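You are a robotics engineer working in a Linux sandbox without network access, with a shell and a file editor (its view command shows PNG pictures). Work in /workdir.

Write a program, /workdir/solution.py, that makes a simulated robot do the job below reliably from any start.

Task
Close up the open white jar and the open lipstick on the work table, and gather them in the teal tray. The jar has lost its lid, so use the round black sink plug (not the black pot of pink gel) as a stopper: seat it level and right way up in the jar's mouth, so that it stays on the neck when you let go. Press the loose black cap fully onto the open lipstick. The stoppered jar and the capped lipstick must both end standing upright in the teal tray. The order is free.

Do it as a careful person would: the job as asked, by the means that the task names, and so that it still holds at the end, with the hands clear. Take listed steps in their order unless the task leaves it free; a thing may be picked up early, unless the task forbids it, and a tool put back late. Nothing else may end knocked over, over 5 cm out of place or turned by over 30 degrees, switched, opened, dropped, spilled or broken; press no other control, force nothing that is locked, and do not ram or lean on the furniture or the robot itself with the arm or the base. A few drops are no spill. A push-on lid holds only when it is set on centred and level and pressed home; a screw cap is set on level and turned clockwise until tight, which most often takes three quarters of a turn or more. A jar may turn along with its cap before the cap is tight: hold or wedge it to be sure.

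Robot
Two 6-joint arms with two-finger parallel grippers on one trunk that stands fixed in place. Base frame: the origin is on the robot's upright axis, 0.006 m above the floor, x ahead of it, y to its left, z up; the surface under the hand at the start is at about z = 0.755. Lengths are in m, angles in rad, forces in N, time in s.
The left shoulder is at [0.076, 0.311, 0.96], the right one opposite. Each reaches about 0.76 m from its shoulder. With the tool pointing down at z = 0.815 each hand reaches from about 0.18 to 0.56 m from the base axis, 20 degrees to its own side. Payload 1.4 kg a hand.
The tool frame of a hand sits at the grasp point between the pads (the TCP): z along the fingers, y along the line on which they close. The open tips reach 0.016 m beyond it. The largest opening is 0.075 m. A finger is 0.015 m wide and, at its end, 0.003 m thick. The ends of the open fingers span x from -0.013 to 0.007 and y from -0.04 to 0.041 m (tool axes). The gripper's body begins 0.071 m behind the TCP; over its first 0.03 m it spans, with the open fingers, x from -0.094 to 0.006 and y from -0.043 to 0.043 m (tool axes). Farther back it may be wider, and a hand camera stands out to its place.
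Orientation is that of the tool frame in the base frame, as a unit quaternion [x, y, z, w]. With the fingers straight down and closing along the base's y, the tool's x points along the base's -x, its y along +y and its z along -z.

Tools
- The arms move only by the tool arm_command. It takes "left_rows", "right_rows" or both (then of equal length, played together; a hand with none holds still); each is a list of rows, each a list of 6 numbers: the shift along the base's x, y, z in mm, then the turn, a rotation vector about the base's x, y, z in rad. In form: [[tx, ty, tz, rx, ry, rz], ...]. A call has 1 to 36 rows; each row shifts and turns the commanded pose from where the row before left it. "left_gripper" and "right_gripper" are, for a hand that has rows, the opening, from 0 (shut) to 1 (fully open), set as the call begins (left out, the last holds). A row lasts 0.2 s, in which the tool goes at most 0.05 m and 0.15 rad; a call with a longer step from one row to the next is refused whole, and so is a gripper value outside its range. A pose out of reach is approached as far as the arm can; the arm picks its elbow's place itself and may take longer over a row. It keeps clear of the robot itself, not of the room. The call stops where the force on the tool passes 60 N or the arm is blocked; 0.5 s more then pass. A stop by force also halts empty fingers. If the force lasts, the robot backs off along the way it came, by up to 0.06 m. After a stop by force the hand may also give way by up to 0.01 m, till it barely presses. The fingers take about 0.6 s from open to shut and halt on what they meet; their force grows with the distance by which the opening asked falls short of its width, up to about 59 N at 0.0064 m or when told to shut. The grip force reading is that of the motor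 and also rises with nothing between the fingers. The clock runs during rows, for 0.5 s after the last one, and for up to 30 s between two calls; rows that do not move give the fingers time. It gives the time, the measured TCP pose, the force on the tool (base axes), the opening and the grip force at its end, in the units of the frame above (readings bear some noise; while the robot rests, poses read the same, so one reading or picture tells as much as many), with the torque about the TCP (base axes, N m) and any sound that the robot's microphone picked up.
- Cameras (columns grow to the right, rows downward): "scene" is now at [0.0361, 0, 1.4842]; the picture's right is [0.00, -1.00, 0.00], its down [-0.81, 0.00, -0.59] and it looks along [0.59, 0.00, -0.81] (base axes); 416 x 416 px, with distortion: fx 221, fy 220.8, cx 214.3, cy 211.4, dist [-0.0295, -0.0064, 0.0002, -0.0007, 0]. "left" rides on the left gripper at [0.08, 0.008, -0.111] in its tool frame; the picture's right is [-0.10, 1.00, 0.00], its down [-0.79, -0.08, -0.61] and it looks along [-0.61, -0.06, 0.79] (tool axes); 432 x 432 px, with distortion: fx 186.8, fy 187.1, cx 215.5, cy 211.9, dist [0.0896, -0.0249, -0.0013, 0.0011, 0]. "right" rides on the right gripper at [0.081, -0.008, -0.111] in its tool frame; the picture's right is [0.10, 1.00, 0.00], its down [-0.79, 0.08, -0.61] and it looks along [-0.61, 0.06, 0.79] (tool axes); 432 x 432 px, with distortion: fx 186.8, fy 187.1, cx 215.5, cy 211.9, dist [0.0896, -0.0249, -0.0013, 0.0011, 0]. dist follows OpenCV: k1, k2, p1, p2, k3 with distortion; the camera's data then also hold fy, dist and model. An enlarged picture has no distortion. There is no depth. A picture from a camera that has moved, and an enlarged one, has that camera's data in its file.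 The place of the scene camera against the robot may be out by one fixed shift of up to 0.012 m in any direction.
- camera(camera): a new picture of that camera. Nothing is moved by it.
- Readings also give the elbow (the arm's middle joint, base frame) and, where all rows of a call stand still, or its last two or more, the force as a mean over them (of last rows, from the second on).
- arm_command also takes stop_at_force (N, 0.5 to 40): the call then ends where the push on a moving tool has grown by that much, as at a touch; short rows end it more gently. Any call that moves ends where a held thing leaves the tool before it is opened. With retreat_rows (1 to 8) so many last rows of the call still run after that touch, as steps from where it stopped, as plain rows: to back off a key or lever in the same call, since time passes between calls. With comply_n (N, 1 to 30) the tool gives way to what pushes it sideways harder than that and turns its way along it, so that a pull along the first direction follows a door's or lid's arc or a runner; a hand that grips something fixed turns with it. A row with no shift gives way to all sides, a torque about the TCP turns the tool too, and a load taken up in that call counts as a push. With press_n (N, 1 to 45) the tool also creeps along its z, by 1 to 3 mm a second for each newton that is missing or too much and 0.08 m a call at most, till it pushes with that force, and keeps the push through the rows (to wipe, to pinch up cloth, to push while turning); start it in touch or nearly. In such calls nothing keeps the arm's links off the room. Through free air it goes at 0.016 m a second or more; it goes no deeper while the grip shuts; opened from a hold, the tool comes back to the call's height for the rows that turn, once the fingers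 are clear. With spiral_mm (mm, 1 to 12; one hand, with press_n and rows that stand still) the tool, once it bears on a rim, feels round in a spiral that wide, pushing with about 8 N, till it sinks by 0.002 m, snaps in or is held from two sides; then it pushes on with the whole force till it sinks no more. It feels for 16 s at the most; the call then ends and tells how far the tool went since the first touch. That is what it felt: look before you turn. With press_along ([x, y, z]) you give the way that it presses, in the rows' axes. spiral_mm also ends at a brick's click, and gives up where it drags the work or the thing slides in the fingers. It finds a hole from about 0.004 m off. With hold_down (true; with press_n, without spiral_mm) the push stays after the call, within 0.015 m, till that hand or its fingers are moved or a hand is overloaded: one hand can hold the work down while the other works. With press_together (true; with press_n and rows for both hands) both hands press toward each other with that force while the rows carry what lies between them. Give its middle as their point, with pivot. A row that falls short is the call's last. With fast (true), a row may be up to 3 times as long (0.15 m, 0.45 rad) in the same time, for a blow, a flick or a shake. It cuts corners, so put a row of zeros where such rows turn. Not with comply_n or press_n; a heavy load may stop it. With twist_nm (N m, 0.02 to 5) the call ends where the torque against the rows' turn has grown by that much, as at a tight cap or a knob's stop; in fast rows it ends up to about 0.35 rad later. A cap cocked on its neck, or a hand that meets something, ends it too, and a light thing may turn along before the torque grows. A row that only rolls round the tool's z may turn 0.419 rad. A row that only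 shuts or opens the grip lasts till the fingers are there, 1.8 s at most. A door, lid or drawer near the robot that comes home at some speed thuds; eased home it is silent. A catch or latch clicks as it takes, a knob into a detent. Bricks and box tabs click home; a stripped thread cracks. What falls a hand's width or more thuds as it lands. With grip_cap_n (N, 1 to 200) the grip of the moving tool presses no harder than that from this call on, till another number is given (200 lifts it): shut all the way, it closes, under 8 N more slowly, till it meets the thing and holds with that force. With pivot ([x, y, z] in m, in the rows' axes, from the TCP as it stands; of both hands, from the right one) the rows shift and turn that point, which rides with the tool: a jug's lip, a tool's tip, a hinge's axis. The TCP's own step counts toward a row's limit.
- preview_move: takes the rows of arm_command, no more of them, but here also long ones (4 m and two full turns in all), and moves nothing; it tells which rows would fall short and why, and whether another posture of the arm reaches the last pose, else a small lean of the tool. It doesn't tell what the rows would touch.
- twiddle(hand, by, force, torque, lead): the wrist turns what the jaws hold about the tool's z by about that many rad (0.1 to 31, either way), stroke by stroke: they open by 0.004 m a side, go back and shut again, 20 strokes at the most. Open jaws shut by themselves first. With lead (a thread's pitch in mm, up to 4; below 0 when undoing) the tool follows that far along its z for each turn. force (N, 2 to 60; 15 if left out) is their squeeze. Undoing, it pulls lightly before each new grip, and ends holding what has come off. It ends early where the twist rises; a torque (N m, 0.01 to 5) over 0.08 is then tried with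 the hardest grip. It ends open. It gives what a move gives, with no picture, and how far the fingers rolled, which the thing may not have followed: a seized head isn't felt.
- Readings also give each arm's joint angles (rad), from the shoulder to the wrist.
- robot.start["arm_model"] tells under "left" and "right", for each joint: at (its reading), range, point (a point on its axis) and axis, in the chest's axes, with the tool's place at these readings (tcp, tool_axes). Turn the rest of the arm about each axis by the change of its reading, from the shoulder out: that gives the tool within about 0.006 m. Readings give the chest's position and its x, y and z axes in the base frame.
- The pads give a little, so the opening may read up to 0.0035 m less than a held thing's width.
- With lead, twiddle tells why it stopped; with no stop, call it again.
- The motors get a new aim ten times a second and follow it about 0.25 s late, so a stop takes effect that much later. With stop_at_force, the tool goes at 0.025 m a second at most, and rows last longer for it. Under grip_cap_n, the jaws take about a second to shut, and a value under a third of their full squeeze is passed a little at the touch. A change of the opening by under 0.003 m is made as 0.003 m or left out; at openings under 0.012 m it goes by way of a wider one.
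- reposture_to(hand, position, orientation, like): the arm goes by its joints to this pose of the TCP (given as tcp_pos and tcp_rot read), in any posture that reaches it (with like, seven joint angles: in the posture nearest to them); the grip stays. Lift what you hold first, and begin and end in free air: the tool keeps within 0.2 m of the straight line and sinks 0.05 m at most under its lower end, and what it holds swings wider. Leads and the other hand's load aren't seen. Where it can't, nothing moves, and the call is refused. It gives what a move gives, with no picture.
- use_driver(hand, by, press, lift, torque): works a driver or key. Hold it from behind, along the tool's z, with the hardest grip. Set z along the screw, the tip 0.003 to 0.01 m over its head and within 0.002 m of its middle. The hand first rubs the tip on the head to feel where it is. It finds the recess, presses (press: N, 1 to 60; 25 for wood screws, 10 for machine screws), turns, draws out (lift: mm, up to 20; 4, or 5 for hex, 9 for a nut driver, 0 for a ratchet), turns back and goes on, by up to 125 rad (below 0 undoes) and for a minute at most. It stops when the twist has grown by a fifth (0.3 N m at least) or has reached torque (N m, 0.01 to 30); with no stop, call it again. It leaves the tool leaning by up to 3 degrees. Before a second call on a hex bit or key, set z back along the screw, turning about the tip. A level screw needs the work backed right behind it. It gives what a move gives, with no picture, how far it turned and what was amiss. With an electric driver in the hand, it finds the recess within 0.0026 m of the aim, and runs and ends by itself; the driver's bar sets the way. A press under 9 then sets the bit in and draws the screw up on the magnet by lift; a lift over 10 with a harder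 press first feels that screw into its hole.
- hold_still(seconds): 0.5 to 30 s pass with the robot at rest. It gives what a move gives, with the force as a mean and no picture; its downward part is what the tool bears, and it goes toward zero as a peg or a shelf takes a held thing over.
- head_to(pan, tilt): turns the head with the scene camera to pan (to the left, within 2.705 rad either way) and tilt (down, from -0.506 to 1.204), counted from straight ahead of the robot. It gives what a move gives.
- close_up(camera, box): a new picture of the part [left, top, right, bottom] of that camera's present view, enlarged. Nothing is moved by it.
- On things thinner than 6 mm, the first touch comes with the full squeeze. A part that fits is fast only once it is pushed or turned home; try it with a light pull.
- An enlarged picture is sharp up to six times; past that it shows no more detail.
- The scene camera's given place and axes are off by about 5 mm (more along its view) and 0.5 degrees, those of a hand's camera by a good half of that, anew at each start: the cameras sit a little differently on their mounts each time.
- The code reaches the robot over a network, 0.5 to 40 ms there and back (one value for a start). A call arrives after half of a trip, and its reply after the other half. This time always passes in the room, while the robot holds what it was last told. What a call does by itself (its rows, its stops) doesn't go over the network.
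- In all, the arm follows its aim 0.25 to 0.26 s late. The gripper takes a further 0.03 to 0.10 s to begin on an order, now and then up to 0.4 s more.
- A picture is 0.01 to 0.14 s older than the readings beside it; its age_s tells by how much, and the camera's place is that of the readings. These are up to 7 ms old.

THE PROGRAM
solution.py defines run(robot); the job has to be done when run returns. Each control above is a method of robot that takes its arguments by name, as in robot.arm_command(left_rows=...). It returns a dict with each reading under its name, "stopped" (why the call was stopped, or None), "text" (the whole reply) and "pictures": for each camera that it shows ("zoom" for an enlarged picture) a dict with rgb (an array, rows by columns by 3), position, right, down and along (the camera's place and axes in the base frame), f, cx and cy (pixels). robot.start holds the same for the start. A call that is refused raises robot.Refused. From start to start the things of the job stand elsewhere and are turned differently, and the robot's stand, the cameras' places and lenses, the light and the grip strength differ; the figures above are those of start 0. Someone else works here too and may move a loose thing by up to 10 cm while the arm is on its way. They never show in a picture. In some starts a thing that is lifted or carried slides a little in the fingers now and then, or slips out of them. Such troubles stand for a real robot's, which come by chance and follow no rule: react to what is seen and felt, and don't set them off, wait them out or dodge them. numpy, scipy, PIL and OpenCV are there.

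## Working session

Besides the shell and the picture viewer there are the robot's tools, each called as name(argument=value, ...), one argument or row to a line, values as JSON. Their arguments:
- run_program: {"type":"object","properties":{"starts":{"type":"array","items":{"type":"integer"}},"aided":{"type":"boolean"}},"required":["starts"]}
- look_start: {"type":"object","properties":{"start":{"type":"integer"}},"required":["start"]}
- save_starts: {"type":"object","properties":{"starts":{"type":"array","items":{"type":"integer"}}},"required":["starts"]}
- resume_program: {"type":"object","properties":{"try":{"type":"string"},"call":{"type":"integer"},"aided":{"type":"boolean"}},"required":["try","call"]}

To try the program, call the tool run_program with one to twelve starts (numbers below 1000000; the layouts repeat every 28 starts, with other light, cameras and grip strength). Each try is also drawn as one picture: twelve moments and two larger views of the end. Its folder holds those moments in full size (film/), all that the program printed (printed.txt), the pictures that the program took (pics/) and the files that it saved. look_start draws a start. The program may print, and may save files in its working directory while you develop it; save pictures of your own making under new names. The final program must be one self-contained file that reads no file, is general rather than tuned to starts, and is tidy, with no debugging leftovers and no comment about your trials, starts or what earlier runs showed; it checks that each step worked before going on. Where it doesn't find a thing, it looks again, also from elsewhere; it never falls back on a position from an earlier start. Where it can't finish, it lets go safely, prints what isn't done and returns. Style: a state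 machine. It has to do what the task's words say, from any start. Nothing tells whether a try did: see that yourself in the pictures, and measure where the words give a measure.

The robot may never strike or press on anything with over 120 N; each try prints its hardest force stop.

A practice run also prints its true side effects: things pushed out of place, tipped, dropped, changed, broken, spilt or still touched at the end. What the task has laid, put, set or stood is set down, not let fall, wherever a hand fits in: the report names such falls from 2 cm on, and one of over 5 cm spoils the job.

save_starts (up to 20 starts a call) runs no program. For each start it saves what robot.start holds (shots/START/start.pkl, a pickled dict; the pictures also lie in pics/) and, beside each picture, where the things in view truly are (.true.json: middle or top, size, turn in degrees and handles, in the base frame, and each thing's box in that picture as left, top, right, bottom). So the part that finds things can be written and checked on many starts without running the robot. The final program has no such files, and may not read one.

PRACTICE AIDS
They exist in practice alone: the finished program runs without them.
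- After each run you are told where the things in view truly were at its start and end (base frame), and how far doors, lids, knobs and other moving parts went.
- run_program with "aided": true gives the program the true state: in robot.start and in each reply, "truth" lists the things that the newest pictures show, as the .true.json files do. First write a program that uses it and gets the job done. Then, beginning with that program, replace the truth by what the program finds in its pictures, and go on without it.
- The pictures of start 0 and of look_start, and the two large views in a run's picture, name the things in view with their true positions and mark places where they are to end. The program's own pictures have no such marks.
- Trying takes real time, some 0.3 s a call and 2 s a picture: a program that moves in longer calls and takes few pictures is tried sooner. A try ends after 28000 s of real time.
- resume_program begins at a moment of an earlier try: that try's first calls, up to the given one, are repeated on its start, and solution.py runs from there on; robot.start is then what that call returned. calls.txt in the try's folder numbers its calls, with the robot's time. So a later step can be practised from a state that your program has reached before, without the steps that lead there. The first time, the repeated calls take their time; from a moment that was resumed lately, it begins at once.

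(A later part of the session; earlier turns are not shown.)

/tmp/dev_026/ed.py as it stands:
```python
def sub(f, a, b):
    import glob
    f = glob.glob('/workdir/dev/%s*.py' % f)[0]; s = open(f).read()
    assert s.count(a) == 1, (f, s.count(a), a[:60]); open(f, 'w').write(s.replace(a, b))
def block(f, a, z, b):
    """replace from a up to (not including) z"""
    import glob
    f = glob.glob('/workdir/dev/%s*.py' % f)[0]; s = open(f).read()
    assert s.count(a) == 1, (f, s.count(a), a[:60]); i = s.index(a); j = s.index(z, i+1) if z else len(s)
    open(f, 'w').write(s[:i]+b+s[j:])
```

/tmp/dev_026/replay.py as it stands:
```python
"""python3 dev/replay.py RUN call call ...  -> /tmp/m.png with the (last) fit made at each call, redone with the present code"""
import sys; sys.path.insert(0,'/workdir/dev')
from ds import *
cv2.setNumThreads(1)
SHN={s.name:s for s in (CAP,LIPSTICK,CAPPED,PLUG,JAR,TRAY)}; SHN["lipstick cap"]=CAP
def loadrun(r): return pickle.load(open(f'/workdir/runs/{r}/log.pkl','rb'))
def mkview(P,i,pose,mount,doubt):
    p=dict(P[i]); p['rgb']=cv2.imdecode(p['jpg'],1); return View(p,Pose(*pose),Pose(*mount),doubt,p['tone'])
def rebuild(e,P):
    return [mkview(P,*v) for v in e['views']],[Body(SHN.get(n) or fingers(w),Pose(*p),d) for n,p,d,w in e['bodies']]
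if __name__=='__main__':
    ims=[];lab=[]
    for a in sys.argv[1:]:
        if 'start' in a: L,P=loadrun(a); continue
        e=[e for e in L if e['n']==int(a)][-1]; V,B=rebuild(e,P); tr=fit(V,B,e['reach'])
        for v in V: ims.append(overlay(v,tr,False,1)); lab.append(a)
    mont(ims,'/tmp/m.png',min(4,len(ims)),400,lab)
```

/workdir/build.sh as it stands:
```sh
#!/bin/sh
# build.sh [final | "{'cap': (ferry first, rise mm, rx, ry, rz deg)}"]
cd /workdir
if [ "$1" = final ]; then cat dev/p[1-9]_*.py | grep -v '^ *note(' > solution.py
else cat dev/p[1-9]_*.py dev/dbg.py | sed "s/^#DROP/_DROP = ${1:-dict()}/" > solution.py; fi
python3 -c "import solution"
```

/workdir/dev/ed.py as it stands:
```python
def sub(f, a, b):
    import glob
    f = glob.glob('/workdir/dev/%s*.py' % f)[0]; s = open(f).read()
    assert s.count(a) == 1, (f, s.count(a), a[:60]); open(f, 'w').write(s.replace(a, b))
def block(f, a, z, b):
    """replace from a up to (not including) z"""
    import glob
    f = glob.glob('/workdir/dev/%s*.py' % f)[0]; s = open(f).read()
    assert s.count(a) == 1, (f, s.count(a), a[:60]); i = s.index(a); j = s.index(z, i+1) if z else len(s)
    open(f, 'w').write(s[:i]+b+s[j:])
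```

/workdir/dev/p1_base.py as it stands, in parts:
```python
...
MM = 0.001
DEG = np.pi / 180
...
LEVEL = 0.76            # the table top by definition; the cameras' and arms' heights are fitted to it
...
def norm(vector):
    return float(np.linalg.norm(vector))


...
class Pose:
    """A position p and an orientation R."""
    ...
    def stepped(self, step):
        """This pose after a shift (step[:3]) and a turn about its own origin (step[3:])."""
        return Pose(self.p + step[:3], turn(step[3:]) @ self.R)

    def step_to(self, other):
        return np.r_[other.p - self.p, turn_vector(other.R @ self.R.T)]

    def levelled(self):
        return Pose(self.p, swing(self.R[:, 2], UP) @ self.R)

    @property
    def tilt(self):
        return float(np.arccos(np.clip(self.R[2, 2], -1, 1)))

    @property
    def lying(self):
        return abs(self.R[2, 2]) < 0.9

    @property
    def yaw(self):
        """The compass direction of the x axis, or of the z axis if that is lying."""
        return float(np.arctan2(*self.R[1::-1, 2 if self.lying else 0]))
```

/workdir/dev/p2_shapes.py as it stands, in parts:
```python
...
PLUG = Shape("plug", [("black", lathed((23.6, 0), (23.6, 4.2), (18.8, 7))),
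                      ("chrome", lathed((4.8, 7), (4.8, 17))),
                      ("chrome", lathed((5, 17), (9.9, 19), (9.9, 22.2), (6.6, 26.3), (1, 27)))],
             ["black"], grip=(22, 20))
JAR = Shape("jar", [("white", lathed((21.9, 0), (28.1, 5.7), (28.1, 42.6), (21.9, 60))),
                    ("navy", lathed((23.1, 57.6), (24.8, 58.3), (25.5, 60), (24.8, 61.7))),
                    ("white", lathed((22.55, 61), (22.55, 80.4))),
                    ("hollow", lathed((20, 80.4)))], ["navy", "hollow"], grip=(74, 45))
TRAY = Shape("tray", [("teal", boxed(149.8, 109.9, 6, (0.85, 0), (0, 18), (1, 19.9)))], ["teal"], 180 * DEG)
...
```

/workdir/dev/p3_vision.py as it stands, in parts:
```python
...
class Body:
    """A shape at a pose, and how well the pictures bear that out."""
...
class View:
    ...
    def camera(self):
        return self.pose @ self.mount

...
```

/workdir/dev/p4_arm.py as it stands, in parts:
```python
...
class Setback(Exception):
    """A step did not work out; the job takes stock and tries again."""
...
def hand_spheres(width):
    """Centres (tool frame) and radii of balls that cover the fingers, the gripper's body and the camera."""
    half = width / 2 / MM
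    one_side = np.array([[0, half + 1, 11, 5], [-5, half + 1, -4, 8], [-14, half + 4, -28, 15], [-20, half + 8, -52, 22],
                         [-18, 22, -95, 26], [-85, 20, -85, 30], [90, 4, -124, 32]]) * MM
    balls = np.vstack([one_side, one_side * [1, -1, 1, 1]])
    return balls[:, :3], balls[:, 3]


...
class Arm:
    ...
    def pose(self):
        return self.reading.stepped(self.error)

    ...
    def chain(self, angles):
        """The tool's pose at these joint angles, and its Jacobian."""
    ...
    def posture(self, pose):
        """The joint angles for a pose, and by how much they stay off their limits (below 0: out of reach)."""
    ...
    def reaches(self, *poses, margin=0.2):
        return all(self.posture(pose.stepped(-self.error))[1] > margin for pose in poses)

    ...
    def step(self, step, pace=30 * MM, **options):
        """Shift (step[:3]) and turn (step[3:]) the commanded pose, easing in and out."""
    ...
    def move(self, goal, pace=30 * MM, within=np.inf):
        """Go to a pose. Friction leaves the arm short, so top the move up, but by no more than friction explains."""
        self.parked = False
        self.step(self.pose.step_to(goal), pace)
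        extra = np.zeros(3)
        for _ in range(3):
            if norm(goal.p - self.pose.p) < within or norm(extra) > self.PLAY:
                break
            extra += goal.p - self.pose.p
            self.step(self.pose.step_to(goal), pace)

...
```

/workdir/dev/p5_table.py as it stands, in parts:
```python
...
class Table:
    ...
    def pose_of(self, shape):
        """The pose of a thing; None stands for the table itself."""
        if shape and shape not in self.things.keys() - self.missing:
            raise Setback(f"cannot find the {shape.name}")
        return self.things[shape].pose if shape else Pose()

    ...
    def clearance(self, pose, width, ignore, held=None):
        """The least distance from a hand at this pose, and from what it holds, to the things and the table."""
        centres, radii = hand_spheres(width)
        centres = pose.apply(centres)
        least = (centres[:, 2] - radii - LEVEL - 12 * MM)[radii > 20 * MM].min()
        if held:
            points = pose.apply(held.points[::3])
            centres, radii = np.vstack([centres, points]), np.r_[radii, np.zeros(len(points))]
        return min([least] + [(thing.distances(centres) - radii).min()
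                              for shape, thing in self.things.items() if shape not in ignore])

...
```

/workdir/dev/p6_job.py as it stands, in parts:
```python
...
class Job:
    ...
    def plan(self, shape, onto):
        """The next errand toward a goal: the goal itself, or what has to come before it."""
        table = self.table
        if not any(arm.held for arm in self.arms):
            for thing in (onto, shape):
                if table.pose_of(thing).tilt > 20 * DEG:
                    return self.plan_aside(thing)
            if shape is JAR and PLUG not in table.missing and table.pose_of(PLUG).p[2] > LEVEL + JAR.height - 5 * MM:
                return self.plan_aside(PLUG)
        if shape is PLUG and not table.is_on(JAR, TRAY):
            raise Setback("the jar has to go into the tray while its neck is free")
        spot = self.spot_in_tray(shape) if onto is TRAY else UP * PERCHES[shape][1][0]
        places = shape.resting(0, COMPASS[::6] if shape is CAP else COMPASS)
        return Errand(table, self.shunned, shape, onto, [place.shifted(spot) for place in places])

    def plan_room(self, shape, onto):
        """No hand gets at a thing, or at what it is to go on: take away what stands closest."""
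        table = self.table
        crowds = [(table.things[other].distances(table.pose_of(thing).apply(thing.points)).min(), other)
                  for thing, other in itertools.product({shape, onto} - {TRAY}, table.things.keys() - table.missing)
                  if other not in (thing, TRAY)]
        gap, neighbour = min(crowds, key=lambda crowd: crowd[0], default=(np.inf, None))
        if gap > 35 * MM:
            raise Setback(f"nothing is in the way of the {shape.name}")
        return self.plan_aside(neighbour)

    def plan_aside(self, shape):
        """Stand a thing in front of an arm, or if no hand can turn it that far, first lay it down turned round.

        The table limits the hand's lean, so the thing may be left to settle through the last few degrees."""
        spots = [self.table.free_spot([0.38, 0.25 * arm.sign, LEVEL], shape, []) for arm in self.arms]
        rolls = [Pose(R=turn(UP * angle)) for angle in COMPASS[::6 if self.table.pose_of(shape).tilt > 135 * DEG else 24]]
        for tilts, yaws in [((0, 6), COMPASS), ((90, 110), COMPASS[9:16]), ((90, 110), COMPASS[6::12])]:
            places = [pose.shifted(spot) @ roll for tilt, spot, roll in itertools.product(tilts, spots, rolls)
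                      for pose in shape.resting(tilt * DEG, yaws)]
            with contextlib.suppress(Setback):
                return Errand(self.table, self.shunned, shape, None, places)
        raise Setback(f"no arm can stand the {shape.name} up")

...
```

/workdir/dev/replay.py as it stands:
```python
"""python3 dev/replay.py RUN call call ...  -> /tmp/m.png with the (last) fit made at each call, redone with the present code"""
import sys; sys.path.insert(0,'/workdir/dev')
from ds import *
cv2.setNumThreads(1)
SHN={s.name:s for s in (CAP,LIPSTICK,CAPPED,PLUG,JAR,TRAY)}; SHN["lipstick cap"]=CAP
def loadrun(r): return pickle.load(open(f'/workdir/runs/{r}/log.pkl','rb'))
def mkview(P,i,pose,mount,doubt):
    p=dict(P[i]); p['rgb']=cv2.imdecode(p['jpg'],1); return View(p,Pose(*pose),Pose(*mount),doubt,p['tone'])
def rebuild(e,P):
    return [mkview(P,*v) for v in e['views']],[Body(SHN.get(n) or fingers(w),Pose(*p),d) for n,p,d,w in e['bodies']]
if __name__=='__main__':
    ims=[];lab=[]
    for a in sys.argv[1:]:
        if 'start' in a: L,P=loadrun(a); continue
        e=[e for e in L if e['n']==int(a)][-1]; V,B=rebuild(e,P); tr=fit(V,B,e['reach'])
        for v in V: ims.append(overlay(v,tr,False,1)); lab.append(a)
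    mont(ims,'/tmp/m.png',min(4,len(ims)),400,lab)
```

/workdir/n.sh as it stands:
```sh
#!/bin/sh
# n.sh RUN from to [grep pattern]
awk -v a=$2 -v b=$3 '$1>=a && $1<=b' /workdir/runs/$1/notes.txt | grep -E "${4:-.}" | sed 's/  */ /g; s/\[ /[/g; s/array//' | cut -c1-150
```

run_program(
  starts=[1,4,12],
  aided=true,
)

```text
start 1: the program ran to its end; ended at 1040 s after 1130 calls; force stops 1, the hardest at 61 N; side effects: remover jar tipped; tray lipstick tipped; basin drain plug tipped; basin drain plug was dropped, not set down; picture: runs/035_start1/film.png
truly, at the start (base frame, m): lipstick middle [0.478, 0.034, 0.788], turned 129.0 degrees; nail remover jar middle [0.481, -0.127, 0.795], turned 6.0 degrees; teal sorting tray top [0.324, -0.007, 0.758], turned -132.0 degrees; plug middle [0.304, -0.162, 0.768], turned -119.0 degrees; lipstick cap middle [0.427, 0.156, 0.777], turned 83.0 degrees; sorting tray middle [0.324, -0.007, 0.765], turned -132.0 degrees; used tip bar middle [0.56, 0.09, 0.764], turned 89.0 degrees; settled polish bottle middle [0.534, -0.219, 0.792], turned -97.0 degrees; settled polish bottle middle [0.539, -0.17, 0.792], turned -97.0 degrees; settled polish bottle middle [0.545, -0.12, 0.792], turned -97.0 degrees; bare tip bar middle [0.573, 0.204, 0.764], turned 83.0 degrees; used tip bar middle [0.604, 0.084, 0.764], turned 92.0 degrees; badge blank middle [0.537, -0.28, 0.759], turned -97.0 degrees; filled resin mould middle [0.566, -0.032, 0.762], turned 91.0 degrees; bare tip bar middle [0.618, 0.199, 0.764], turned 86.0 degrees; badge blank middle [0.528, -0.355, 0.759], turned -97.0 degrees
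truly, at the end (base frame, m): lipstick middle [0.328, 0.073, 0.769], turned -28.0 degrees; nail remover jar middle [0.391, -0.276, 0.023], turned 77.0 degrees; teal sorting tray top [0.325, 0.033, 0.758], turned -136.0 degrees; plug middle [0.352, -0.205, 0.771], turned -42.0 degrees; badge blank middle [0.519, -0.429, 0.759], turned -97.0 degrees; silver ring middle [0.508, -0.529, 0.759], turned 83.0 degrees; silver bangle middle [0.499, -0.603, 0.761], turned 83.0 degrees; badge blank middle [0.528, -0.355, 0.759], turned -97.0 degrees; steel cuff middle [0.49, -0.678, 0.765], turned 83.0 degrees; badge blank middle [0.537, -0.28, 0.759], turned -97.0 degrees; settled polish bottle middle [0.534, -0.219, 0.792], turned -97.0 degrees
truly, parts that move: remover tin lid turns from 0 (shut) to 105 (open) degrees: -0 at the start, -0 to -0 on the way, -0 at the end; electric nail file switch slides from 0 (shut) to 12 (open) mm: 0 at the start, 0 to 0 on the way, 0 at the end; ultrasonic cleaner start button slides from 0 (shut) to 2 (open) mm: -0 at the start, -0 to -0 on the way, -0 at the end
[145] carry: the capped lipstick slipped out of the fingers
[197] put_aside: the capped lipstick does not go down into its place
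[214] put_aside: the capped lipstick does not go down into its place
[232] put_aside: the capped lipstick does not go down into its place
[258] approach: the jar is not where it was
[298] carry: the jar slipped out of the fingers
[471] carry: the plug slipped out of the fingers
[598] put_aside: the jar does not go down into its place
[962] set_down: the tray has been moved
[993] put_aside: the jar does not go down into its place
[1089] approach: the left arm was stopped: stopped in row 2 (left hand): the force on the tool passed its limit at 61 N (the readings are from after the stop); the commanded pose is now the measured one
[1130] not done: the capped lipstick is not upright in the tray
[1130] not done: the jar is not upright in the tray
[1130] not done: the plug is not seated on the jar
cpu 236 {'lip': (328, 73, 769, -28, 90), 'jar': (391, -276, 23, 77, 90), 'plug': (352, -205, 771, -42, 123), 'tray': (325, 33, 765, -136, 0), 'cap': (337, 90, 769, -120, 90)}

start 4: the program ran to its end; ended at 807 s after 838 calls; force stops 0; side effects: remover jar tipped; tray lipstick tipped; remover jar was dropped, not set down; nail remover jar was let fall 6 cm into its place; picture: runs/035_start4/film.png
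truly, at the start (base frame, m): lipstick middle [0.511, 0.036, 0.789], turned -112.0 degrees; nail remover jar middle [0.467, -0.081, 0.796], turned -160.0 degrees; teal sorting tray top [0.31, -0.053, 0.76], turned -80.0 degrees; plug middle [0.434, -0.185, 0.77], turned -45.0 degrees; lipstick cap middle [0.426, 0.149, 0.778], turned 85.0 degrees; sorting tray middle [0.31, -0.053, 0.766], turned -80.0 degrees; used tip bar middle [0.561, 0.086, 0.765], turned 91.0 degrees; bare tip bar middle [0.572, 0.2, 0.765], turned 85.0 degrees; settled polish bottle middle [0.547, -0.174, 0.793], turned -95.0 degrees; settled polish bottle middle [0.551, -0.124, 0.793], turned -95.0 degrees; settled polish bottle middle [0.542, -0.224, 0.793], turned -95.0 degrees; used tip bar middle [0.606, 0.082, 0.765], turned 94.0 degrees; filled resin mould middle [0.57, -0.036, 0.763], turned 93.0 degrees; bare tip bar middle [0.616, 0.196, 0.765], turned 88.0 degrees; badge blank middle [0.546, -0.284, 0.76], turned -95.0 degrees; painted tip bar middle [0.582, 0.315, 0.765], turned 79.0 degrees
truly, at the end (base frame, m): lipstick middle [0.251, 0.004, 0.787], turned 80.0 degrees; nail remover jar middle [0.321, -0.02, 0.788], turned -159.0 degrees; teal sorting tray top [0.314, -0.048, 0.76], turned -79.0 degrees; plug middle [0.434, -0.185, 0.77], turned -45.0 degrees; badge blank middle [0.532, -0.434, 0.76], turned -95.0 degrees; silver ring middle [0.523, -0.533, 0.76], turned 85.0 degrees; badge blank middle [0.539, -0.359, 0.76], turned -95.0 degrees; silver bangle middle [0.516, -0.608, 0.762], turned 85.0 degrees; badge blank middle [0.546, -0.284, 0.76], turned -95.0 degrees; settled polish bottle middle [0.542, -0.224, 0.793], turned -95.0 degrees; painted tip bar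 middle [0.582, 0.315, 0.765], turned 79.0 degrees; steel cuff middle [0.509, -0.683, 0.766], turned 85.0 degrees
truly, parts that move: remover tin lid turns from 0 (shut) to 105 (open) degrees: -0 at the start, -0 to -0 on the way, -0 at the end; electric nail file switch slides from 0 (shut) to 12 (open) mm: 0 at the start, 0 to 0 on the way, 0 at the end; ultrasonic cleaner start button slides from 0 (shut) to 2 (open) mm: -0 at the start, -0 to -0 on the way, -0 at the end
[155] carry: the capped lipstick slipped out of the fingers
[317] carry: the jar slipped out of the fingers
[365] approach: the capped lipstick is not where it was
[413] approach: the capped lipstick is not where it was
[475] approach: cannot get the fingers around the capped lipstick
[538] approach: cannot get the fingers around the capped lipstick
[580] approach: the capped lipstick is not where it was
[644] approach: cannot get the fingers around the capped lipstick
[689] approach: the capped lipstick is not where it was
[753] approach: cannot get the fingers around the capped lipstick
[797] approach: the capped lipstick is not where it was
[838] not done: the capped lipstick is not upright in the tray
[838] not done: the jar is not upright in the tray
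[838] not done: the plug is not seated on the jar
cpu 180 {'lip': (251, 4, 787, 80, 80), 'jar': (321, -20, 788, -159, 91), 'plug': (434, -185, 770, -45, 0), 'tray': (314, -48, 766, -79, 0), 'cap': (232, 8, 790, -100, 80)}

start 12: the program ran to its end; ended at 603 s after 747 calls; force stops 0; side effects: none; picture: runs/035_start12/film.png
truly, at the start (base frame, m): lipstick middle [0.537, 0.161, 0.792], turned -21.0 degrees; nail remover jar middle [0.498, -0.077, 0.799], turned 65.0 degrees; teal sorting tray top [0.321, -0.028, 0.762], turned -126.0 degrees; plug middle [0.419, -0.144, 0.772], turned 103.0 degrees; sorting tray middle [0.321, -0.028, 0.769], turned -126.0 degrees; settled polish bottle middle [0.469, -0.25, 0.796], turned -130.0 degrees; settled polish bottle middle [0.501, -0.212, 0.796], turned -130.0 degrees; badge blank middle [0.437, -0.302, 0.763], turned -130.0 degrees; badge blank middle [0.389, -0.36, 0.763], turned -130.0 degrees; settled polish bottle middle [0.533, -0.174, 0.796], turned -130.0 degrees; badge blank middle [0.34, -0.417, 0.763], turned -130.0 degrees; remover tin lid middle [0.557, -0.299, 0.783], turned to -0.0 degrees (shut 0.0, open 105.0); polish remover tin middle [0.558, -0.3, 0.769], turned -130.0 degrees; filled resin mould middle [0.599, -0.112, 0.766], turned 58.0 degrees; silver ring middle [0.276, -0.493, 0.763], turned 50.0 degrees; electric nail file switch middle [0.652, -0.183, 0.787], slid to 0.0 (shut 0.0, open 0.012)
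truly, at the end (base frame, m): lipstick middle [0.298, -0.059, 0.796], turned 22.0 degrees; nail remover jar middle [0.341, -0.009, 0.803], turned -173.0 degrees; teal sorting tray top [0.324, -0.028, 0.762], turned -127.0 degrees; plug middle [0.341, -0.009, 0.856], turned 124.0 degrees; silver ring middle [0.276, -0.493, 0.763], turned 50.0 degrees; silver bangle middle [0.227, -0.55, 0.765], turned 50.0 degrees; badge blank middle [0.34, -0.417, 0.763], turned -130.0 degrees; steel cuff middle [0.179, -0.607, 0.769], turned 50.0 degrees; badge blank middle [0.389, -0.36, 0.763], turned -130.0 degrees; cleaning sponge middle [0.297, -0.63, 0.773]; water beaker middle [0.417, -0.574, 0.809], turned -130.0 degrees; ultrasonic cleaner start button middle [0.486, -0.488, 0.8], slid to -0.0 (shut 0.0, open 0.002); badge blank middle [0.437, -0.302, 0.763], turned -130.0 degrees; mobile phone middle [0.144, -0.71, 0.763], turned -130.0 degrees; settled polish bottle middle [0.469, -0.25, 0.796], turned -130.0 degrees; ultrasonic cleaner lid middle [0.582, -0.531, 0.849], turned to -0.0 degrees (shut 0.0, open 100.0)
truly, parts that move: remover tin lid turns from 0 (shut) to 105 (open) degrees: -0 at the start, -0 to -0 on the way, -0 at the end; electric nail file switch slides from 0 (shut) to 12 (open) mm: 0 at the start, 0 to 0 on the way, 0 at the end; ultrasonic cleaner start button slides from 0 (shut) to 2 (open) mm: -0 at the start, -0 to -0 on the way, -0 at the end; ultrasonic cleaner lid turns from 0 (shut) to 100 (open) degrees: -0 at the start, -0 to -0 on the way, -0 at the end
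[225] carry: the capped lipstick slipped out of the fingers
[255] lift: cannot make out the capped lipstick in the fingers
[443] carry: the jar slipped out of the fingers
[659] carry: the plug slipped out of the fingers
[747] done
cpu 47 {'lip': (298, -59, 796, 22, 0), 'jar': (341, -9, 803, -173, 0), 'plug': (341, -9, 856, 124, 0), 'tray': (324, -28, 769, -127, 0), 'cap': (298, -59, 815, 113, 0)}
```

```bash
cd /workdir && ./n.sh 035_start1 143 240 | grep -v "confirm [pjt]\|sight" | cut -c1-120 | awk '!/true/ || NR%4==0' | head -40; ./n.sh 035_start1 240 1130 "ERRAND|PRINT" | cut -c1-90; ./n.sh 035_start12 222 262 | grep -v "confirm [pjt]\|sight" | cut -c1-120 | head -24
```

```text
145 carry FAILED capped m0.93 s1.00
145 PRINT carry: the capped lipstick slipped out of the fingers
145 == recover over 97.70
148 == let_go over 101.70
156 confirm capped m0.76 s0.69 (([318.8, 29.7, 769.8]), -17, 90)
157 confirm capped m0.76 s0.70 (([318.8, 29.7, 769.8]), -17, 90)
158 confirm capped m0.76 s0.69 (([318.8, 29.7, 769.8]), -17, 90)
159 confirm capped m0.76 s0.70 (([318.8, 29.7, 769.8]), -17, 90)
159 == survey over 106.00
159 __init__ FAILED capped m0.76 s0.70
159 ERRAND capped lipstick to table90 right [(163, -18, -2), (-45, -18, 30)]
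162 calib finger m0.21 s0.83 [82.9 -9.8 -111.7]
173 == approach over 125.20
175 == take over 128.80
177 true cap 368 20 769 y74 t90
181 load capped m0.42 s0.96 w 19.60 d [0.4 -0.2 -1.4 1.8 -5.5 1.1] tilt 95.48
181 == lift over 132.70
185 true lip 348 8 897 y85 t90 | cap 367 7 897 y90 t90
193 load capped m0.44 s0.95 w 19.60 d [0.3 0.1 -0.5 0.4 -0.5 0.1] tilt 97.08
195 lower [88.7 -278.7 -132.7] off 10.43 lag 0.00 tilt 96.96 90.00
196 lower [90. -274.6 -131.8] off 10.25 lag 20.99 tilt 96.84 90.00
197 lower [88.9 -268.4 -132. ] off 9.98 lag 45.82 tilt 96.83 90.00
197 put_aside FAILED capped m0.44 s0.95
197 PRINT put_aside: the capped lipstick does not go down into its place
197 == recover over 145.40
198 true lip 347 -3 897 y84 t90 | cap 367 -5 897 y88 t90
211 load capped m0.47 s0.94 w 19.60 d [-0. -0. 0. -0.1 0.1 -0. ] tilt 96.53
213 true lip 346 -4 900 y84 t90 | cap 366 -6 900 y86 t90
213 lower [61.1 -238.4 -136.3] off 8.78 lag 0.00 tilt 96.53 90.00
214 lower [62.7 -233.1 -134.8] off 8.56 lag 46.19 tilt 96.53 90.00
214 put_aside FAILED capped m0.47 s0.94
214 PRINT put_aside: the capped lipstick does not go down into its place
214 == recover over 155.30
216 true lip 344 -8 905 y84 t90 | cap 363 -10 905 y81 t90
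229 load capped m0.48 s0.94 w 19.60 d [0.1 -0. -0.1 0.1 -0.1 0. ] tilt 95.97
231 true lip 341 -10 903 y84 t90 | cap 361 -12 903 y81 t90
231 lower [36.3 -262.5 -139.2] off 9.45 lag 0.00 tilt 95.96 90.00
232 lower [37.9 -257.1 -139.2] off 9.22 lag 47.90 tilt 95.97 90.00
232 put_aside FAILED capped m0.48 s0.94
232 PRINT put_aside: the capped lipstick does not go down into its place
254 ERRAND jar to tray right [(15, 22, 101), (47, 22, 55)]
258 PRINT approach: the jar is not where it was
271 ERRAND jar to tray right [(45, 22, 64), (47, 22, 55)]
298 PRINT carry: the jar slipped out of the fingers
310 ERRAND jar to table6 right [(81, 45, 14), (90, -39, 53)]
392 ERRAND jar to tray right [(0, 22, 66), (62, 22, 58)]
445 ERRAND plug to jar right [(30, 22, 42), (63, 22, 79)]
471 PRINT carry: the plug slipped out of the fingers
479 ERRAND plug to jar left [(-27, 22, 12), (-27, 22, 76)]
541 ERRAND jar to table0 right [(48, 48, 5), (0, 48, 49)]
598 PRINT put_aside: the jar does not go down into its place
667 ERRAND jar to table0 left [(-30, 18, 1), (-15, 18, 101)]
755 ERRAND jar to tray left [(-15, 29, 99), (-29, 29, 0)]
837 ERRAND jar to table0 right [(76, 45, 5), (30, 45, 57)]
921 ERRAND jar to tray right [(30, 50, 43), (46, 50, 5)]
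962 PRINT set_down: the tray has been moved
993 PRINT put_aside: the jar does not go down into its place
1076 ERRAND capped lipstick to table90 left [(-117, 15, -4), (-15, 15, 41)]
1089 PRINT approach: the left arm was stopped: stopped in row 2 (left hand): the force on 
1130 PRINT not done: the capped lipstick is not upright in the tray
1130 PRINT not done: the jar is not upright in the tray
1130 PRINT not done: the plug is not seated on the jar
222 true lip 305 -55 845 y-52 t5 | cap 305 -56 864 y38 t5
223 true lip 318 10 773 y120 t90 | tray 322 -26 769 y-126 t0 | cap 335 20 773 y-61 t90
225 carry FAILED capped m0.93 s1.00
225 PRINT carry: the capped lipstick slipped out of the fingers
225 == recover over 127.70
228 == let_go over 131.40
236 confirm capped m0.76 s0.68 (([295. , -13.4, 769.8]), 31, 90)
236 == survey over 135.90
236 __init__ FAILED capped m0.76 s0.68
236 ERRAND capped lipstick to table90 left [(-149, 18, 2), (-15, 18, 42)]
246 == approach over 152.30
247 true lip 318 11 773 y122 t90 | tray 322 -27 769 y-126 t0
248 == take over 156.70
250 true lip 318 11 773 y123 t90
252 true lip 318 11 773 y134 t90 | cap 335 21 773 y-61 t90
253 true lip 319 10 776 y135 t90 | cap 336 19 776 y-61 t90
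254 true lip 319 10 790 y135 t90 | cap 336 20 790 y-61 t90
255 lift FAILED capped m0.15 s0.87
255 PRINT lift: cannot make out the capped lipstick in the fingers
255 == recover over 161.30
256 true lip 320 9 794 y135 t89 | cap 337 19 794 y-61 t89
257 true lip 321 7 902 y135 t89 | cap 338 16 902 y-61 t89
259 true lip 459 142 862 y-48 t88 | cap 440 148 863 y72 t88
```

```bash
cd /workdir && python3 - <<'E'
import sys; sys.path.insert(0,'dev')
from ed import *
sub('p4','''        self.parked = False
        self.step(self.pose.step_to(goal), pace)
''','''        self.parked = False
        halfway = self.pose.stepped(self.pose.step_to(goal) / 2)
        by_joints = self.chain((self.posture(self.pose)[0] + self.posture(goal)[0]) / 2)[0]
        if norm(halfway.step_to(by_joints)[3:]) > 120 * DEG and self.reaches(self.pose, goal, margin=-0.2):
            self.step(self.pose.step_to(Pose(halfway.p, by_joints.R)), pace)        # the wrist has to roll the long way
        self.step(self.pose.step_to(goal), pace)
''')
block('p6','''    def plan_room(self, shape, onto):''','''    def plan_aside(self, shape):''','''    def plan_room(self, shape, onto):
        """Where no hand gets at a thing, take away a neighbour without which one would."""
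        things = self.table.things
        for neighbour, body in list(things.items()):
            if neighbour not in (shape, TRAY):
                with contextlib.suppress(Setback):
                    errand = self.plan_aside(PLUG if neighbour is JAR and self.plug_on_jar else neighbour)
                    things[neighbour] = Body(neighbour, errand.place)
                    self.plan(shape, onto)
                    things[neighbour] = body
                    return errand
                things[neighbour] = body
        raise Setback(f"cannot make room for the {shape.name}")

''')
sub('p6','''            if shape is JAR and PLUG not in table.missing and table.pose_of(PLUG).p[2] > LEVEL + JAR.height - 5 * MM:''','''            if shape is JAR and self.plug_on_jar:''')
sub('p6','''    @property
    def open_goals(self):''','''    @property
    def plug_on_jar(self):
        return PLUG not in self.table.missing and self.table.pose_of(PLUG).p[2] > LEVEL + JAR.height - 5 * MM

    @property
    def open_goals(self):''')
E
./build.sh "{'jar': (0,10,0,0,0), 'plug': (0,30,0,0,0), 'capped lipstick': (0,10,0,0,0), 'cap': (0,10,0,0,0)}"
```

```text
(no output)
```

run_program(
  starts=[29,32,47],
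  aided=true,
)

```text
start 29: the program ran to its end; ended at 392 s after 524 calls; force stops 0; side effects: none; picture: runs/036_start29/film.png
truly, at the start (base frame, m): lipstick middle [0.478, 0.034, 0.788], turned 129.0 degrees; nail remover jar middle [0.481, -0.127, 0.795], turned 6.0 degrees; teal sorting tray top [0.324, -0.007, 0.758], turned -132.0 degrees; plug middle [0.304, -0.162, 0.768], turned -119.0 degrees; sorting tray middle [0.324, -0.007, 0.765], turned -132.0 degrees; lipstick cap middle [0.427, 0.156, 0.777], turned 83.0 degrees; settled polish bottle middle [0.539, -0.17, 0.792], turned -97.0 degrees; settled polish bottle middle [0.534, -0.219, 0.792], turned -97.0 degrees; settled polish bottle middle [0.545, -0.12, 0.792], turned -97.0 degrees; badge blank middle [0.537, -0.28, 0.759], turned -97.0 degrees; filled resin mould middle [0.566, -0.032, 0.762], turned 91.0 degrees; badge blank middle [0.528, -0.355, 0.759], turned -97.0 degrees; used tip bar middle [0.56, 0.09, 0.764], turned 89.0 degrees; remover tin lid middle [0.634, -0.211, 0.779], turned to -0.0 degrees (shut 0.0, open 105.0); polish remover tin middle [0.635, -0.211, 0.765], turned -97.0 degrees; electric nail file switch middle [0.649, -0.062, 0.783], slid to 0.0 (shut 0.0, open 0.012)
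truly, at the end (base frame, m): lipstick middle [0.296, -0.037, 0.792], turned 138.0 degrees; nail remover jar middle [0.341, 0.015, 0.799], turned 106.0 degrees; teal sorting tray top [0.324, -0.007, 0.758], turned -132.0 degrees; plug middle [0.34, 0.014, 0.852], turned -69.0 degrees; badge blank middle [0.519, -0.429, 0.759], turned -97.0 degrees; silver ring middle [0.508, -0.529, 0.759], turned 83.0 degrees; badge blank middle [0.528, -0.355, 0.759], turned -97.0 degrees; silver bangle middle [0.499, -0.603, 0.761], turned 83.0 degrees; badge blank middle [0.537, -0.28, 0.759], turned -97.0 degrees; steel cuff middle [0.49, -0.678, 0.765], turned 83.0 degrees; settled polish bottle middle [0.534, -0.219, 0.792], turned -97.0 degrees
truly, parts that move: remover tin lid turns from 0 (shut) to 105 (open) degrees: -0 at the start, -0 to -0 on the way, -0 at the end; electric nail file switch slides from 0 (shut) to 12 (open) mm: 0 at the start, 0 to 0 on the way, 0 at the end
[45] carry: the cap slipped out of the fingers
[181] carry: the capped lipstick slipped out of the fingers
[292] carry: the jar slipped out of the fingers
[381] approach: the plug is not where it was
[426] carry: the plug slipped out of the fingers
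[524] done
cpu 39 {'lip': (296, -37, 792, 138, 0), 'jar': (341, 15, 799, 106, 0), 'plug': (340, 14, 852, -69, 0), 'tray': (324, -7, 765, -132, 0), 'cap': (296, -37, 811, 47, 0)}

start 32: the program ran to its end; ended at 934 s after 1204 calls; force stops 0; side effects: resin mould tipped; resin mould was pushed out of place; tip bar was pushed out of place; picture: runs/036_start32/film.png
truly, at the start (base frame, m): lipstick middle [0.511, 0.036, 0.789], turned -112.0 degrees; nail remover jar middle [0.467, -0.081, 0.796], turned -160.0 degrees; teal sorting tray top [0.31, -0.053, 0.76], turned -80.0 degrees; plug middle [0.434, -0.185, 0.77], turned -45.0 degrees; lipstick cap middle [0.426, 0.149, 0.778], turned 85.0 degrees; sorting tray middle [0.31, -0.053, 0.766], turned -80.0 degrees; settled polish bottle middle [0.547, -0.174, 0.793], turned -95.0 degrees; settled polish bottle middle [0.542, -0.224, 0.793], turned -95.0 degrees; used tip bar middle [0.561, 0.086, 0.765], turned 91.0 degrees; settled polish bottle middle [0.551, -0.124, 0.793], turned -95.0 degrees; bare tip bar middle [0.572, 0.2, 0.765], turned 85.0 degrees; badge blank middle [0.546, -0.284, 0.76], turned -95.0 degrees; used tip bar middle [0.606, 0.082, 0.765], turned 94.0 degrees; filled resin mould middle [0.57, -0.036, 0.763], turned 93.0 degrees; bare tip bar middle [0.616, 0.196, 0.765], turned 88.0 degrees; badge blank middle [0.539, -0.359, 0.76], turned -95.0 degrees
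truly, at the end (base frame, m): lipstick middle [0.302, -0.011, 0.793], turned 129.0 degrees; nail remover jar middle [0.317, -0.076, 0.8], turned -151.0 degrees; teal sorting tray top [0.311, -0.053, 0.76], turned -80.0 degrees; plug middle [0.316, -0.076, 0.854], turned -19.0 degrees; silver ring middle [0.523, -0.533, 0.76], turned 85.0 degrees; badge blank middle [0.532, -0.434, 0.76], turned -95.0 degrees; silver bangle middle [0.516, -0.608, 0.762], turned 85.0 degrees; badge blank middle [0.539, -0.359, 0.76], turned -95.0 degrees; steel cuff middle [0.509, -0.683, 0.766], turned 85.0 degrees; badge blank middle [0.546, -0.284, 0.76], turned -95.0 degrees; painted tip bar middle [0.582, 0.315, 0.765], turned 79.0 degrees
truly, parts that move: remover tin lid turns from 0 (shut) to 105 (open) degrees: -0 at the start, -0 to -0 on the way, -0 at the end; electric nail file switch slides from 0 (shut) to 12 (open) mm: 0 at the start, 0 to 0 on the way, 0 at the end; polish shaker knob turns from 0 (shut) to 70 (open) degrees: 0 at the start, 0 to 0 on the way, 0 at the end; gel lamp tray slides from 0 (shut) to 125 (open) mm: 0 at the start, 0 to 0 on the way, 0 at the end
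[63] carry: the cap slipped out of the fingers
[252] thread_cap: the cap does not go down into its place
[316] approach: the open lipstick is not where it was
[351] approach: cannot get the fingers around the open lipstick
[789] carry: the capped lipstick slipped out of the fingers
[911] put_aside: the capped lipstick does not go down into its place
[1034] carry: the jar slipped out of the fingers
[1133] carry: the plug slipped out of the fingers
[1204] done
cpu 78 {'lip': (302, -11, 793, 129, 0), 'jar': (317, -76, 800, -151, 0), 'plug': (316, -76, 854, -19, 0), 'tray': (311, -53, 766, -80, 0), 'cap': (302, -11, 813, -141, 0)}

start 47: the program ran to its end; ended at 659 s after 809 calls; force stops 0; side effects: none; picture: runs/036_start47/film.png
truly, at the start (base frame, m): lipstick middle [0.449, 0.192, 0.784], turned -68.0 degrees; nail remover jar middle [0.482, -0.065, 0.791], turned 4.0 degrees; teal sorting tray top [0.335, 0.06, 0.754], turned -95.0 degrees; plug middle [0.314, -0.181, 0.764], turned -164.0 degrees; sorting tray middle [0.335, 0.06, 0.761], turned -95.0 degrees; settled polish bottle middle [0.576, -0.097, 0.788], turned -84.0 degrees; settled polish bottle middle [0.581, -0.147, 0.788], turned -84.0 degrees; settled polish bottle middle [0.57, -0.047, 0.788], turned -84.0 degrees; painted tip bar middle [0.514, 0.389, 0.76], turned 90.0 degrees; badge blank middle [0.597, -0.205, 0.755], turned -84.0 degrees; filled resin mould middle [0.571, 0.043, 0.758], turned 104.0 degrees; lipstick cap middle [0.394, 0.195, 0.773], turned 96.0 degrees; painted tip bar middle [0.558, 0.394, 0.76], turned 93.0 degrees; badge blank middle [0.605, -0.28, 0.755], turned -84.0 degrees; bare tip bar middle [0.526, 0.275, 0.76], turned 96.0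 degrees; remover tin lid middle [0.677, -0.116, 0.775], turned to -0.0 degrees (shut 0.0, open 105.0)
truly, at the end (base frame, m): lipstick middle [0.342, 0.094, 0.788], turned 140.0 degrees; nail remover jar middle [0.333, 0.027, 0.795], turned 12.0 degrees; teal sorting tray top [0.335, 0.052, 0.754], turned -98.0 degrees; plug middle [0.332, 0.027, 0.848], turned -128.0 degrees; painted tip bar middle [0.514, 0.389, 0.76], turned 90.0 degrees; painted tip bar middle [0.558, 0.394, 0.76], turned 93.0 degrees; lipstick cap middle [0.342, 0.094, 0.807], turned -38.0 degrees; bare tip bar middle [0.526, 0.275, 0.76], turned 96.0 degrees
truly, parts that move: remover tin lid turns from 0 (shut) to 105 (open) degrees: -0 at the start, -0 to -0 on the way, -0 at the end; electric nail file switch slides from 0 (shut) to 12 (open) mm: 0 at the start, 0 to 0 on the way, 0 at the end
[52] carry: the cap slipped out of the fingers
[206] thread_cap: the cap does not go down into its place
[479] carry: the capped lipstick slipped out of the fingers
[634] carry: the jar slipped out of the fingers
[734] carry: the plug slipped out of the fingers
[809] done
cpu 62 {'lip': (342, 94, 788, 140, 0), 'jar': (333, 27, 795, 12, 0), 'plug': (332, 27, 848, -128, 0), 'tray': (335, 52, 761, -98, 0), 'cap': (342, 94, 807, -38, 0)}
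```

```bash
cd /workdir && ./n.sh 036_start32 60 1204 "ERRAND|PRINT" | cut -c1-90;  ./n.sh 036_start32 215 256 "lower|true lip" | tail -22| cut -c1-100; ./n.sh 036_start47 10 810 "true.*tray|ERRAND" | cut -c1-100
```

```text
 63 PRINT carry: the cap slipped out of the fingers
 78 ERRAND cap to table6 left [(-87, 42, 6), (75, -42, -1)]
143 ERRAND cap to open lipstick left [(-12, 29, 53), (-22, 29, 55)]
252 PRINT thread_cap: the cap does not go down into its place
304 ERRAND open lipstick to table90 left [(-7, 24, 41), (-90, 24, 31)]
316 PRINT approach: the open lipstick is not where it was
326 ERRAND open lipstick to table90 left [(-10, 27, 37), (-90, 27, 33)]
351 PRINT approach: cannot get the fingers around the open lipstick
361 ERRAND open lipstick to table90 left [(-10, 27, 37), (-90, 27, 33)]
427 ERRAND open lipstick to table90 left [(91, 0, 16), (15, 0, 21)]
499 ERRAND open lipstick to table6 left [(16, 45, -3), (90, -39, 2)]
566 ERRAND cap to open lipstick left [(-11, 36, 8), (1, 36, 65)]
780 ERRAND capped lipstick to tray left [(1, 35, 69), (-51, 32, 79)]
789 PRINT carry: the capped lipstick slipped out of the fingers
800 ERRAND capped lipstick to table90 left [(-15, 21, 41), (-90, 21, 41)]
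864 ERRAND capped lipstick to table6 left [(-92, -30, 10), (15, 54, 9)]
911 PRINT put_aside: the capped lipstick does not go down into its place
952 ERRAND capped lipstick to tray left [(11, 15, 77), (-50, 15, 80)]
1006 ERRAND jar to tray right [(30, 22, 72), (40, 22, 22)]
1034 PRINT carry: the jar slipped out of the fingers
1047 ERRAND jar to tray right [(45, 22, 78), (55, 22, 30)]
1108 ERRAND plug to jar right [(15, 22, 49), (56, 22, 39)]
1133 PRINT carry: the plug slipped out of the fingers
1146 ERRAND plug to jar right [(30, 22, 49), (56, 22, 39)]
1204 PRINT done
222 lower [0.9 -0.3 -10.2] off 3.25 lag 10.44 tilt 0.83 5.17
223 true lip 516 34 791 y-112 t8 | cap 513 35 835 y-112 t21
225 lower [0.5 0.5 -11.1] off 2.38 lag 11.29 tilt 0.98 8.82
226 true lip 515 35 790 y-112 t8 | cap 512 36 832 y-112 t20
228 lower [1. -0. -7.] off 3.21 lag 10.60 tilt 0.73 8.43
229 true lip 517 34 791 y-112 t10 | cap 514 35 832 y-112 t21
231 lower [1. 0.3 -7. ] off 3.09 lag 10.64 tilt 0.97 10.64
232 true lip 518 33 791 y-112 t13 | cap 516 35 832 y-112 t21
234 lower [0.7 -0.3 -7.4] off 2.98 lag 11.06 tilt 1.20 13.25
235 true lip 519 33 791 y-112 t15 | cap 518 34 832 y-112 t21
237 lower [0.9 -0.2 -8.7] off 3.19 lag 12.33 tilt 1.59 15.24
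238 true lip 521 32 791 y-112 t17 | cap 521 32 834 y-112 t22
240 lower [-0. 0.4 -10. ] off 1.35 lag 13.60 tilt 2.33 18.04
241 true lip 524 31 791 y-112 t18 | cap 523 31 833 y-112 t23
243 lower [0. 0.5 -9.4] off 1.44 lag 16.48 tilt 2.84 18.83
244 true lip 526 30 791 y-112 t19 | cap 525 30 833 y-112 t23
246 lower [-0. 0.5 -9.7] off 1.38 lag 20.09 tilt 3.22 19.32
247 true lip 527 29 791 y-113 t20 | cap 526 29 833 y-112 t24
249 lower [-0.3 0.7 -9.8] off 0.89 lag 23.61 tilt 3.64 19.69
250 true lip 529 28 791 y-113 t21 | cap 528 28 833 y-112 t24
252 lower [-0.7 1. -10. ] off 0.73 lag 27.18 tilt 4.18 20.91
253 true lip 531 27 791 y-113 t23 | cap 531 27 833 y-112 t24
 23 ERRAND cap to open lipstick left [(7, 22, 35), (24, 22, 77)]
 67 ERRAND cap to table6 left [(-25, 42, 6), (75, -42, -1)]
123 ERRAND cap to open lipstick left [(-11, 22, 55), (23, 22, 77)]
250 ERRAND cap to table110 left [(-12, 45, 11), (-90, -25, 15)]
306 ERRAND cap to table6 left [(89, -36, -2), (-15, 48, 4)]
358 ERRAND cap to open lipstick left [(-16, 22, 55), (-66, 22, 65)]
469 ERRAND capped lipstick to tray left [(-65, 23, 65), (-34, 23, 87)]
491 ERRAND capped lipstick to table6 left [(25, 45, -3), (-90, -39, 19)]
498 true tray 335 59 761 y-95 t0
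499 true tray 336 56 761 y-97 t0
501 true tray 334 53 761 y-97 t0
502 true tray 334 52 761 y-98 t0
549 ERRAND capped lipstick to tray left [(1, 22, 77), (-38, 22, 80)]
589 true tray 334 51 761 y-98 t0
591 true lip 342 93 788 y140 t0 | cap 342 93 807 y-38 t0 | tray 335 51 761 y-98 t0
603 ERRAND jar to tray right [(30, 22, 91), (52, 22, 44)]
646 ERRAND jar to tray right [(45, 22, 85), (52, 22, 44)]
700 true lip 342 94 788 y140 t0 | jar 331 27 796 y12 t2 | cap 342 94 807 y-38 t0 | tray 335 52 761 y
712 ERRAND plug to jar right [(30, 22, 49), (52, 22, 48)]
747 ERRAND plug to jar right [(15, 22, 49), (52, 22, 48)]
```

```bash
cd /workdir && python3 - <<'E'
import sys; sys.path.insert(0,'dev')
from ed import *
sub('p4','[-18, 22, -95, 26], [-85, 20, -85, 30], [90, 4, -124, 32]','[-18, 22, -95, 30], [-85, 20, -85, 42], [90, 4, -124, 44]')
sub('p4','balls that cover the fingers, the gripper\'s body and the camera."""','balls around the fingers and, with a margin, the body and the camera."""')
sub('p5','(centres[:, 2] - radii - LEVEL - 12 * MM)[radii','(centres[:, 2] - radii - LEVEL)[radii')
E
./n.sh 036_start32 158 222 "lower|true|load|pair|==" | cut -c1-110 | head -60
```

```text
160 == approach over 130.30
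161 true cap 380 233 779 y-96 t3
162 == take over 134.70
163 true cap 379 233 779 y-96 t3
164 true cap 379 233 780 y-96 t3
165 true cap 382 232 784 y-96 t3
166 true cap 381 232 797 y-96 t3
167 load cap m0.96 s0.83 w 19.20 d [-1.3 0.4 1.7 -0.2 -0.2 -0.1] tilt 1.24
167 == lift over 137.80
168 true cap 382 232 867 y-96 t3
169 true cap 512 45 877 y-106 t3
170 load cap m0.94 s0.78 w 19.20 d [-0.7 -0. 1.5 0. -0. -0.4] tilt 1.43
172 true cap 510 38 853 y-110 t6
173 true cap 510 37 860 y-111 t7
173 == carry over 146.00
178 load cap m0.94 s0.80 w 19.20 d [0. 0. -0.1 -0.1 0.1 0.1] tilt 0.16
180 pair open l m0.83 s0.96 cap m0.93 s0.82 d [0.4 -0.1 0.4 -1.4 4.5 0.4]
181 true cap 508 35 858 y-111 t12
183 pair open l m0.82 s0.95 cap m0.89 s0.85 d [0.9 -0. -0.8 0.1 3.9 -0.4]
184 true cap 505 37 856 y-111 t17
186 pair open l m0.80 s0.96 cap m0.88 s0.87 d [0.8 0.1 -0.8 0.1 2.9 -0.2]
187 true cap 507 40 855 y-111 t19
189 true cap 508 40 855 y-111 t19
189 pair open l m0.82 s0.93 cap m0.86 s0.85 d [0.4 0. -0.5 -0.2 1.1 0. ]
189 lower [-0.1 -1.9 -30.6] off 4.68 lag 0.00 tilt 1.18 0.00
190 true cap 509 38 855 y-111 t19
192 pair open l m0.81 s0.95 cap m0.81 s0.85 d [-0.4 0.1 0.4 -0.8 -1. 0.6]
192 lower [-1.8 -0.4 -31.4] off 2.51 lag 4.62 tilt 1.23 0.00
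193 true cap 510 36 857 y-112 t20
195 pair open l m0.82 s0.97 cap m0.72 s0.85 d [0.1 -0.1 -0.1 0.6 0.8 -0.6]
195 lower [-2.8 2.6 -32.7] off 5.17 lag 9.78 tilt 0.37 0.00
196 true cap 507 37 851 y-112 t20
198 pair open l m0.81 s0.93 cap m0.86 s0.84 d [0.8 0.1 -0.9 -0.4 1.5 0.3]
198 lower [1.2 0.3 -26.8] off 3.66 lag 7.71 tilt 1.60 0.00
199 true cap 508 36 852 y-112 t20
201 pair open l m0.80 s0.96 cap m0.84 s0.89 d [0.1 0. -0.2 -0. 0.6 0. ]
201 lower [-0.5 1.4 -28. ] off 1.65 lag 12.76 tilt 1.65 0.00
202 true cap 510 36 851 y-112 t21
204 pair open l m0.80 s0.95 cap m0.80 s0.93 d [-0.7 -0.1 1. 0.1 -2. -0. ]
204 lower [-3.1 2.8 -26.7] off 5.70 lag 15.33 tilt 1.12 0.00
205 true cap 506 38 846 y-112 t20
207 pair open l m0.81 s0.92 cap m0.89 s0.82 d [-0. 0. 0. 0. -0. -0.]
207 lower [0.4 0.7 -21.5] off 2.13 lag 10.13 tilt 0.83 0.13
208 true cap 507 37 846 y-112 t21
210 pair open l m0.80 s0.93 cap m0.88 s0.85 d [0. 0. -0.1 -0. 0. -0. ]
210 lower [-0.7 1.3 -22.4] off 1.32 lag 14.92 tilt 0.90 0.14
211 true lip 512 36 790 y-112 t1 | cap 508 37 843 y-112 t21
213 pair open l m0.80 s0.91 cap m0.87 s0.80 d [-0.1 0. 0. 0. 0. -0. ]
213 lower [0.3 0.9 -18.9] off 2.02 lag 15.30 tilt 0.87 1.16
214 true lip 512 36 790 y-112 t2 | cap 508 38 839 y-112 t21
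216 pair open l m0.74 s0.93 cap m0.87 s0.85 d [0.1 -0. -0.1 0. -0. -0. ]
216 lower [1.1 -0.5 -14.9] off 3.78 lag 15.09 tilt 0.98 2.71
217 true cap 507 38 835 y-112 t20
219 pair open l m0.71 s0.94 cap m0.89 s0.84 d [0. -0. 0. 0. 0. -0.]
219 lower [1. -0.9 -10.4] off 4.07 lag 10.64 tilt 0.67 2.06
220 true lip 514 35 790 y-112 t5 | cap 510 37 835 y-112 t20
222 pair open l m0.70 s0.87 cap m0.88 s0.85 d [-0. 0. 0. 0. 0. -0.]
222 lower [0.9 -0.3 -10.2] off 3.25 lag 10.44 tilt 0.83 5.17
```

```bash
cd /workdir && ./build.sh && export OMP_NUM_THREADS=1 && ./n.sh 036_start32 135 160 "confirm cap|sight|post|true" | cut -c1-120; python3 dev/replay.py 036_start32 167 178 180 186 204
```

```text
139 confirm cap m0.87 s1.00 (([377. , 242.6, 760. ]), -102, 0)
143 post [414.6 -85.8 1030. ] 55
147 sight left cap m0.91 s0.77 err [-20.7 17.3 -3.4 -1.4 -3.8 2.6] d [-20.7 17.3 -3.4 -1.4 -3.8 2.6]
149 sight left cap m0.89 s0.76 err [-14.9 19.4 1.9 -1.3 -3.4 1.2] d [5.8 2.1 5.3 0.1 0.4 -1.4]
151 sight left cap m0.92 s0.84 err [-7.8 16.9 -0.4 -1.3 -3.4 -0.8] d [7.1 -2.5 -2.3 -0.1 0.1 -2. ]
156 sight left cap m0.80 s0.74 err [-10.4 17.9 -2. -1.5 -3.3 -4.7] d [-2.5 1. -1.6 -0.2 0.1 -4. ]
158 sight left cap m0.86 s0.70 err [-7.6 15.9 -2.7 -1.5 -3.3 -6.3] d [2.8 -2. -0.6 0. 0. -1.6]
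160 sight left cap m0.82 s0.71 err [-6.8 16.1 -3.7 -1.3 -3.3 -6.1] d [0.8 0.2 -1. 0.1 -0. 0.3]
```

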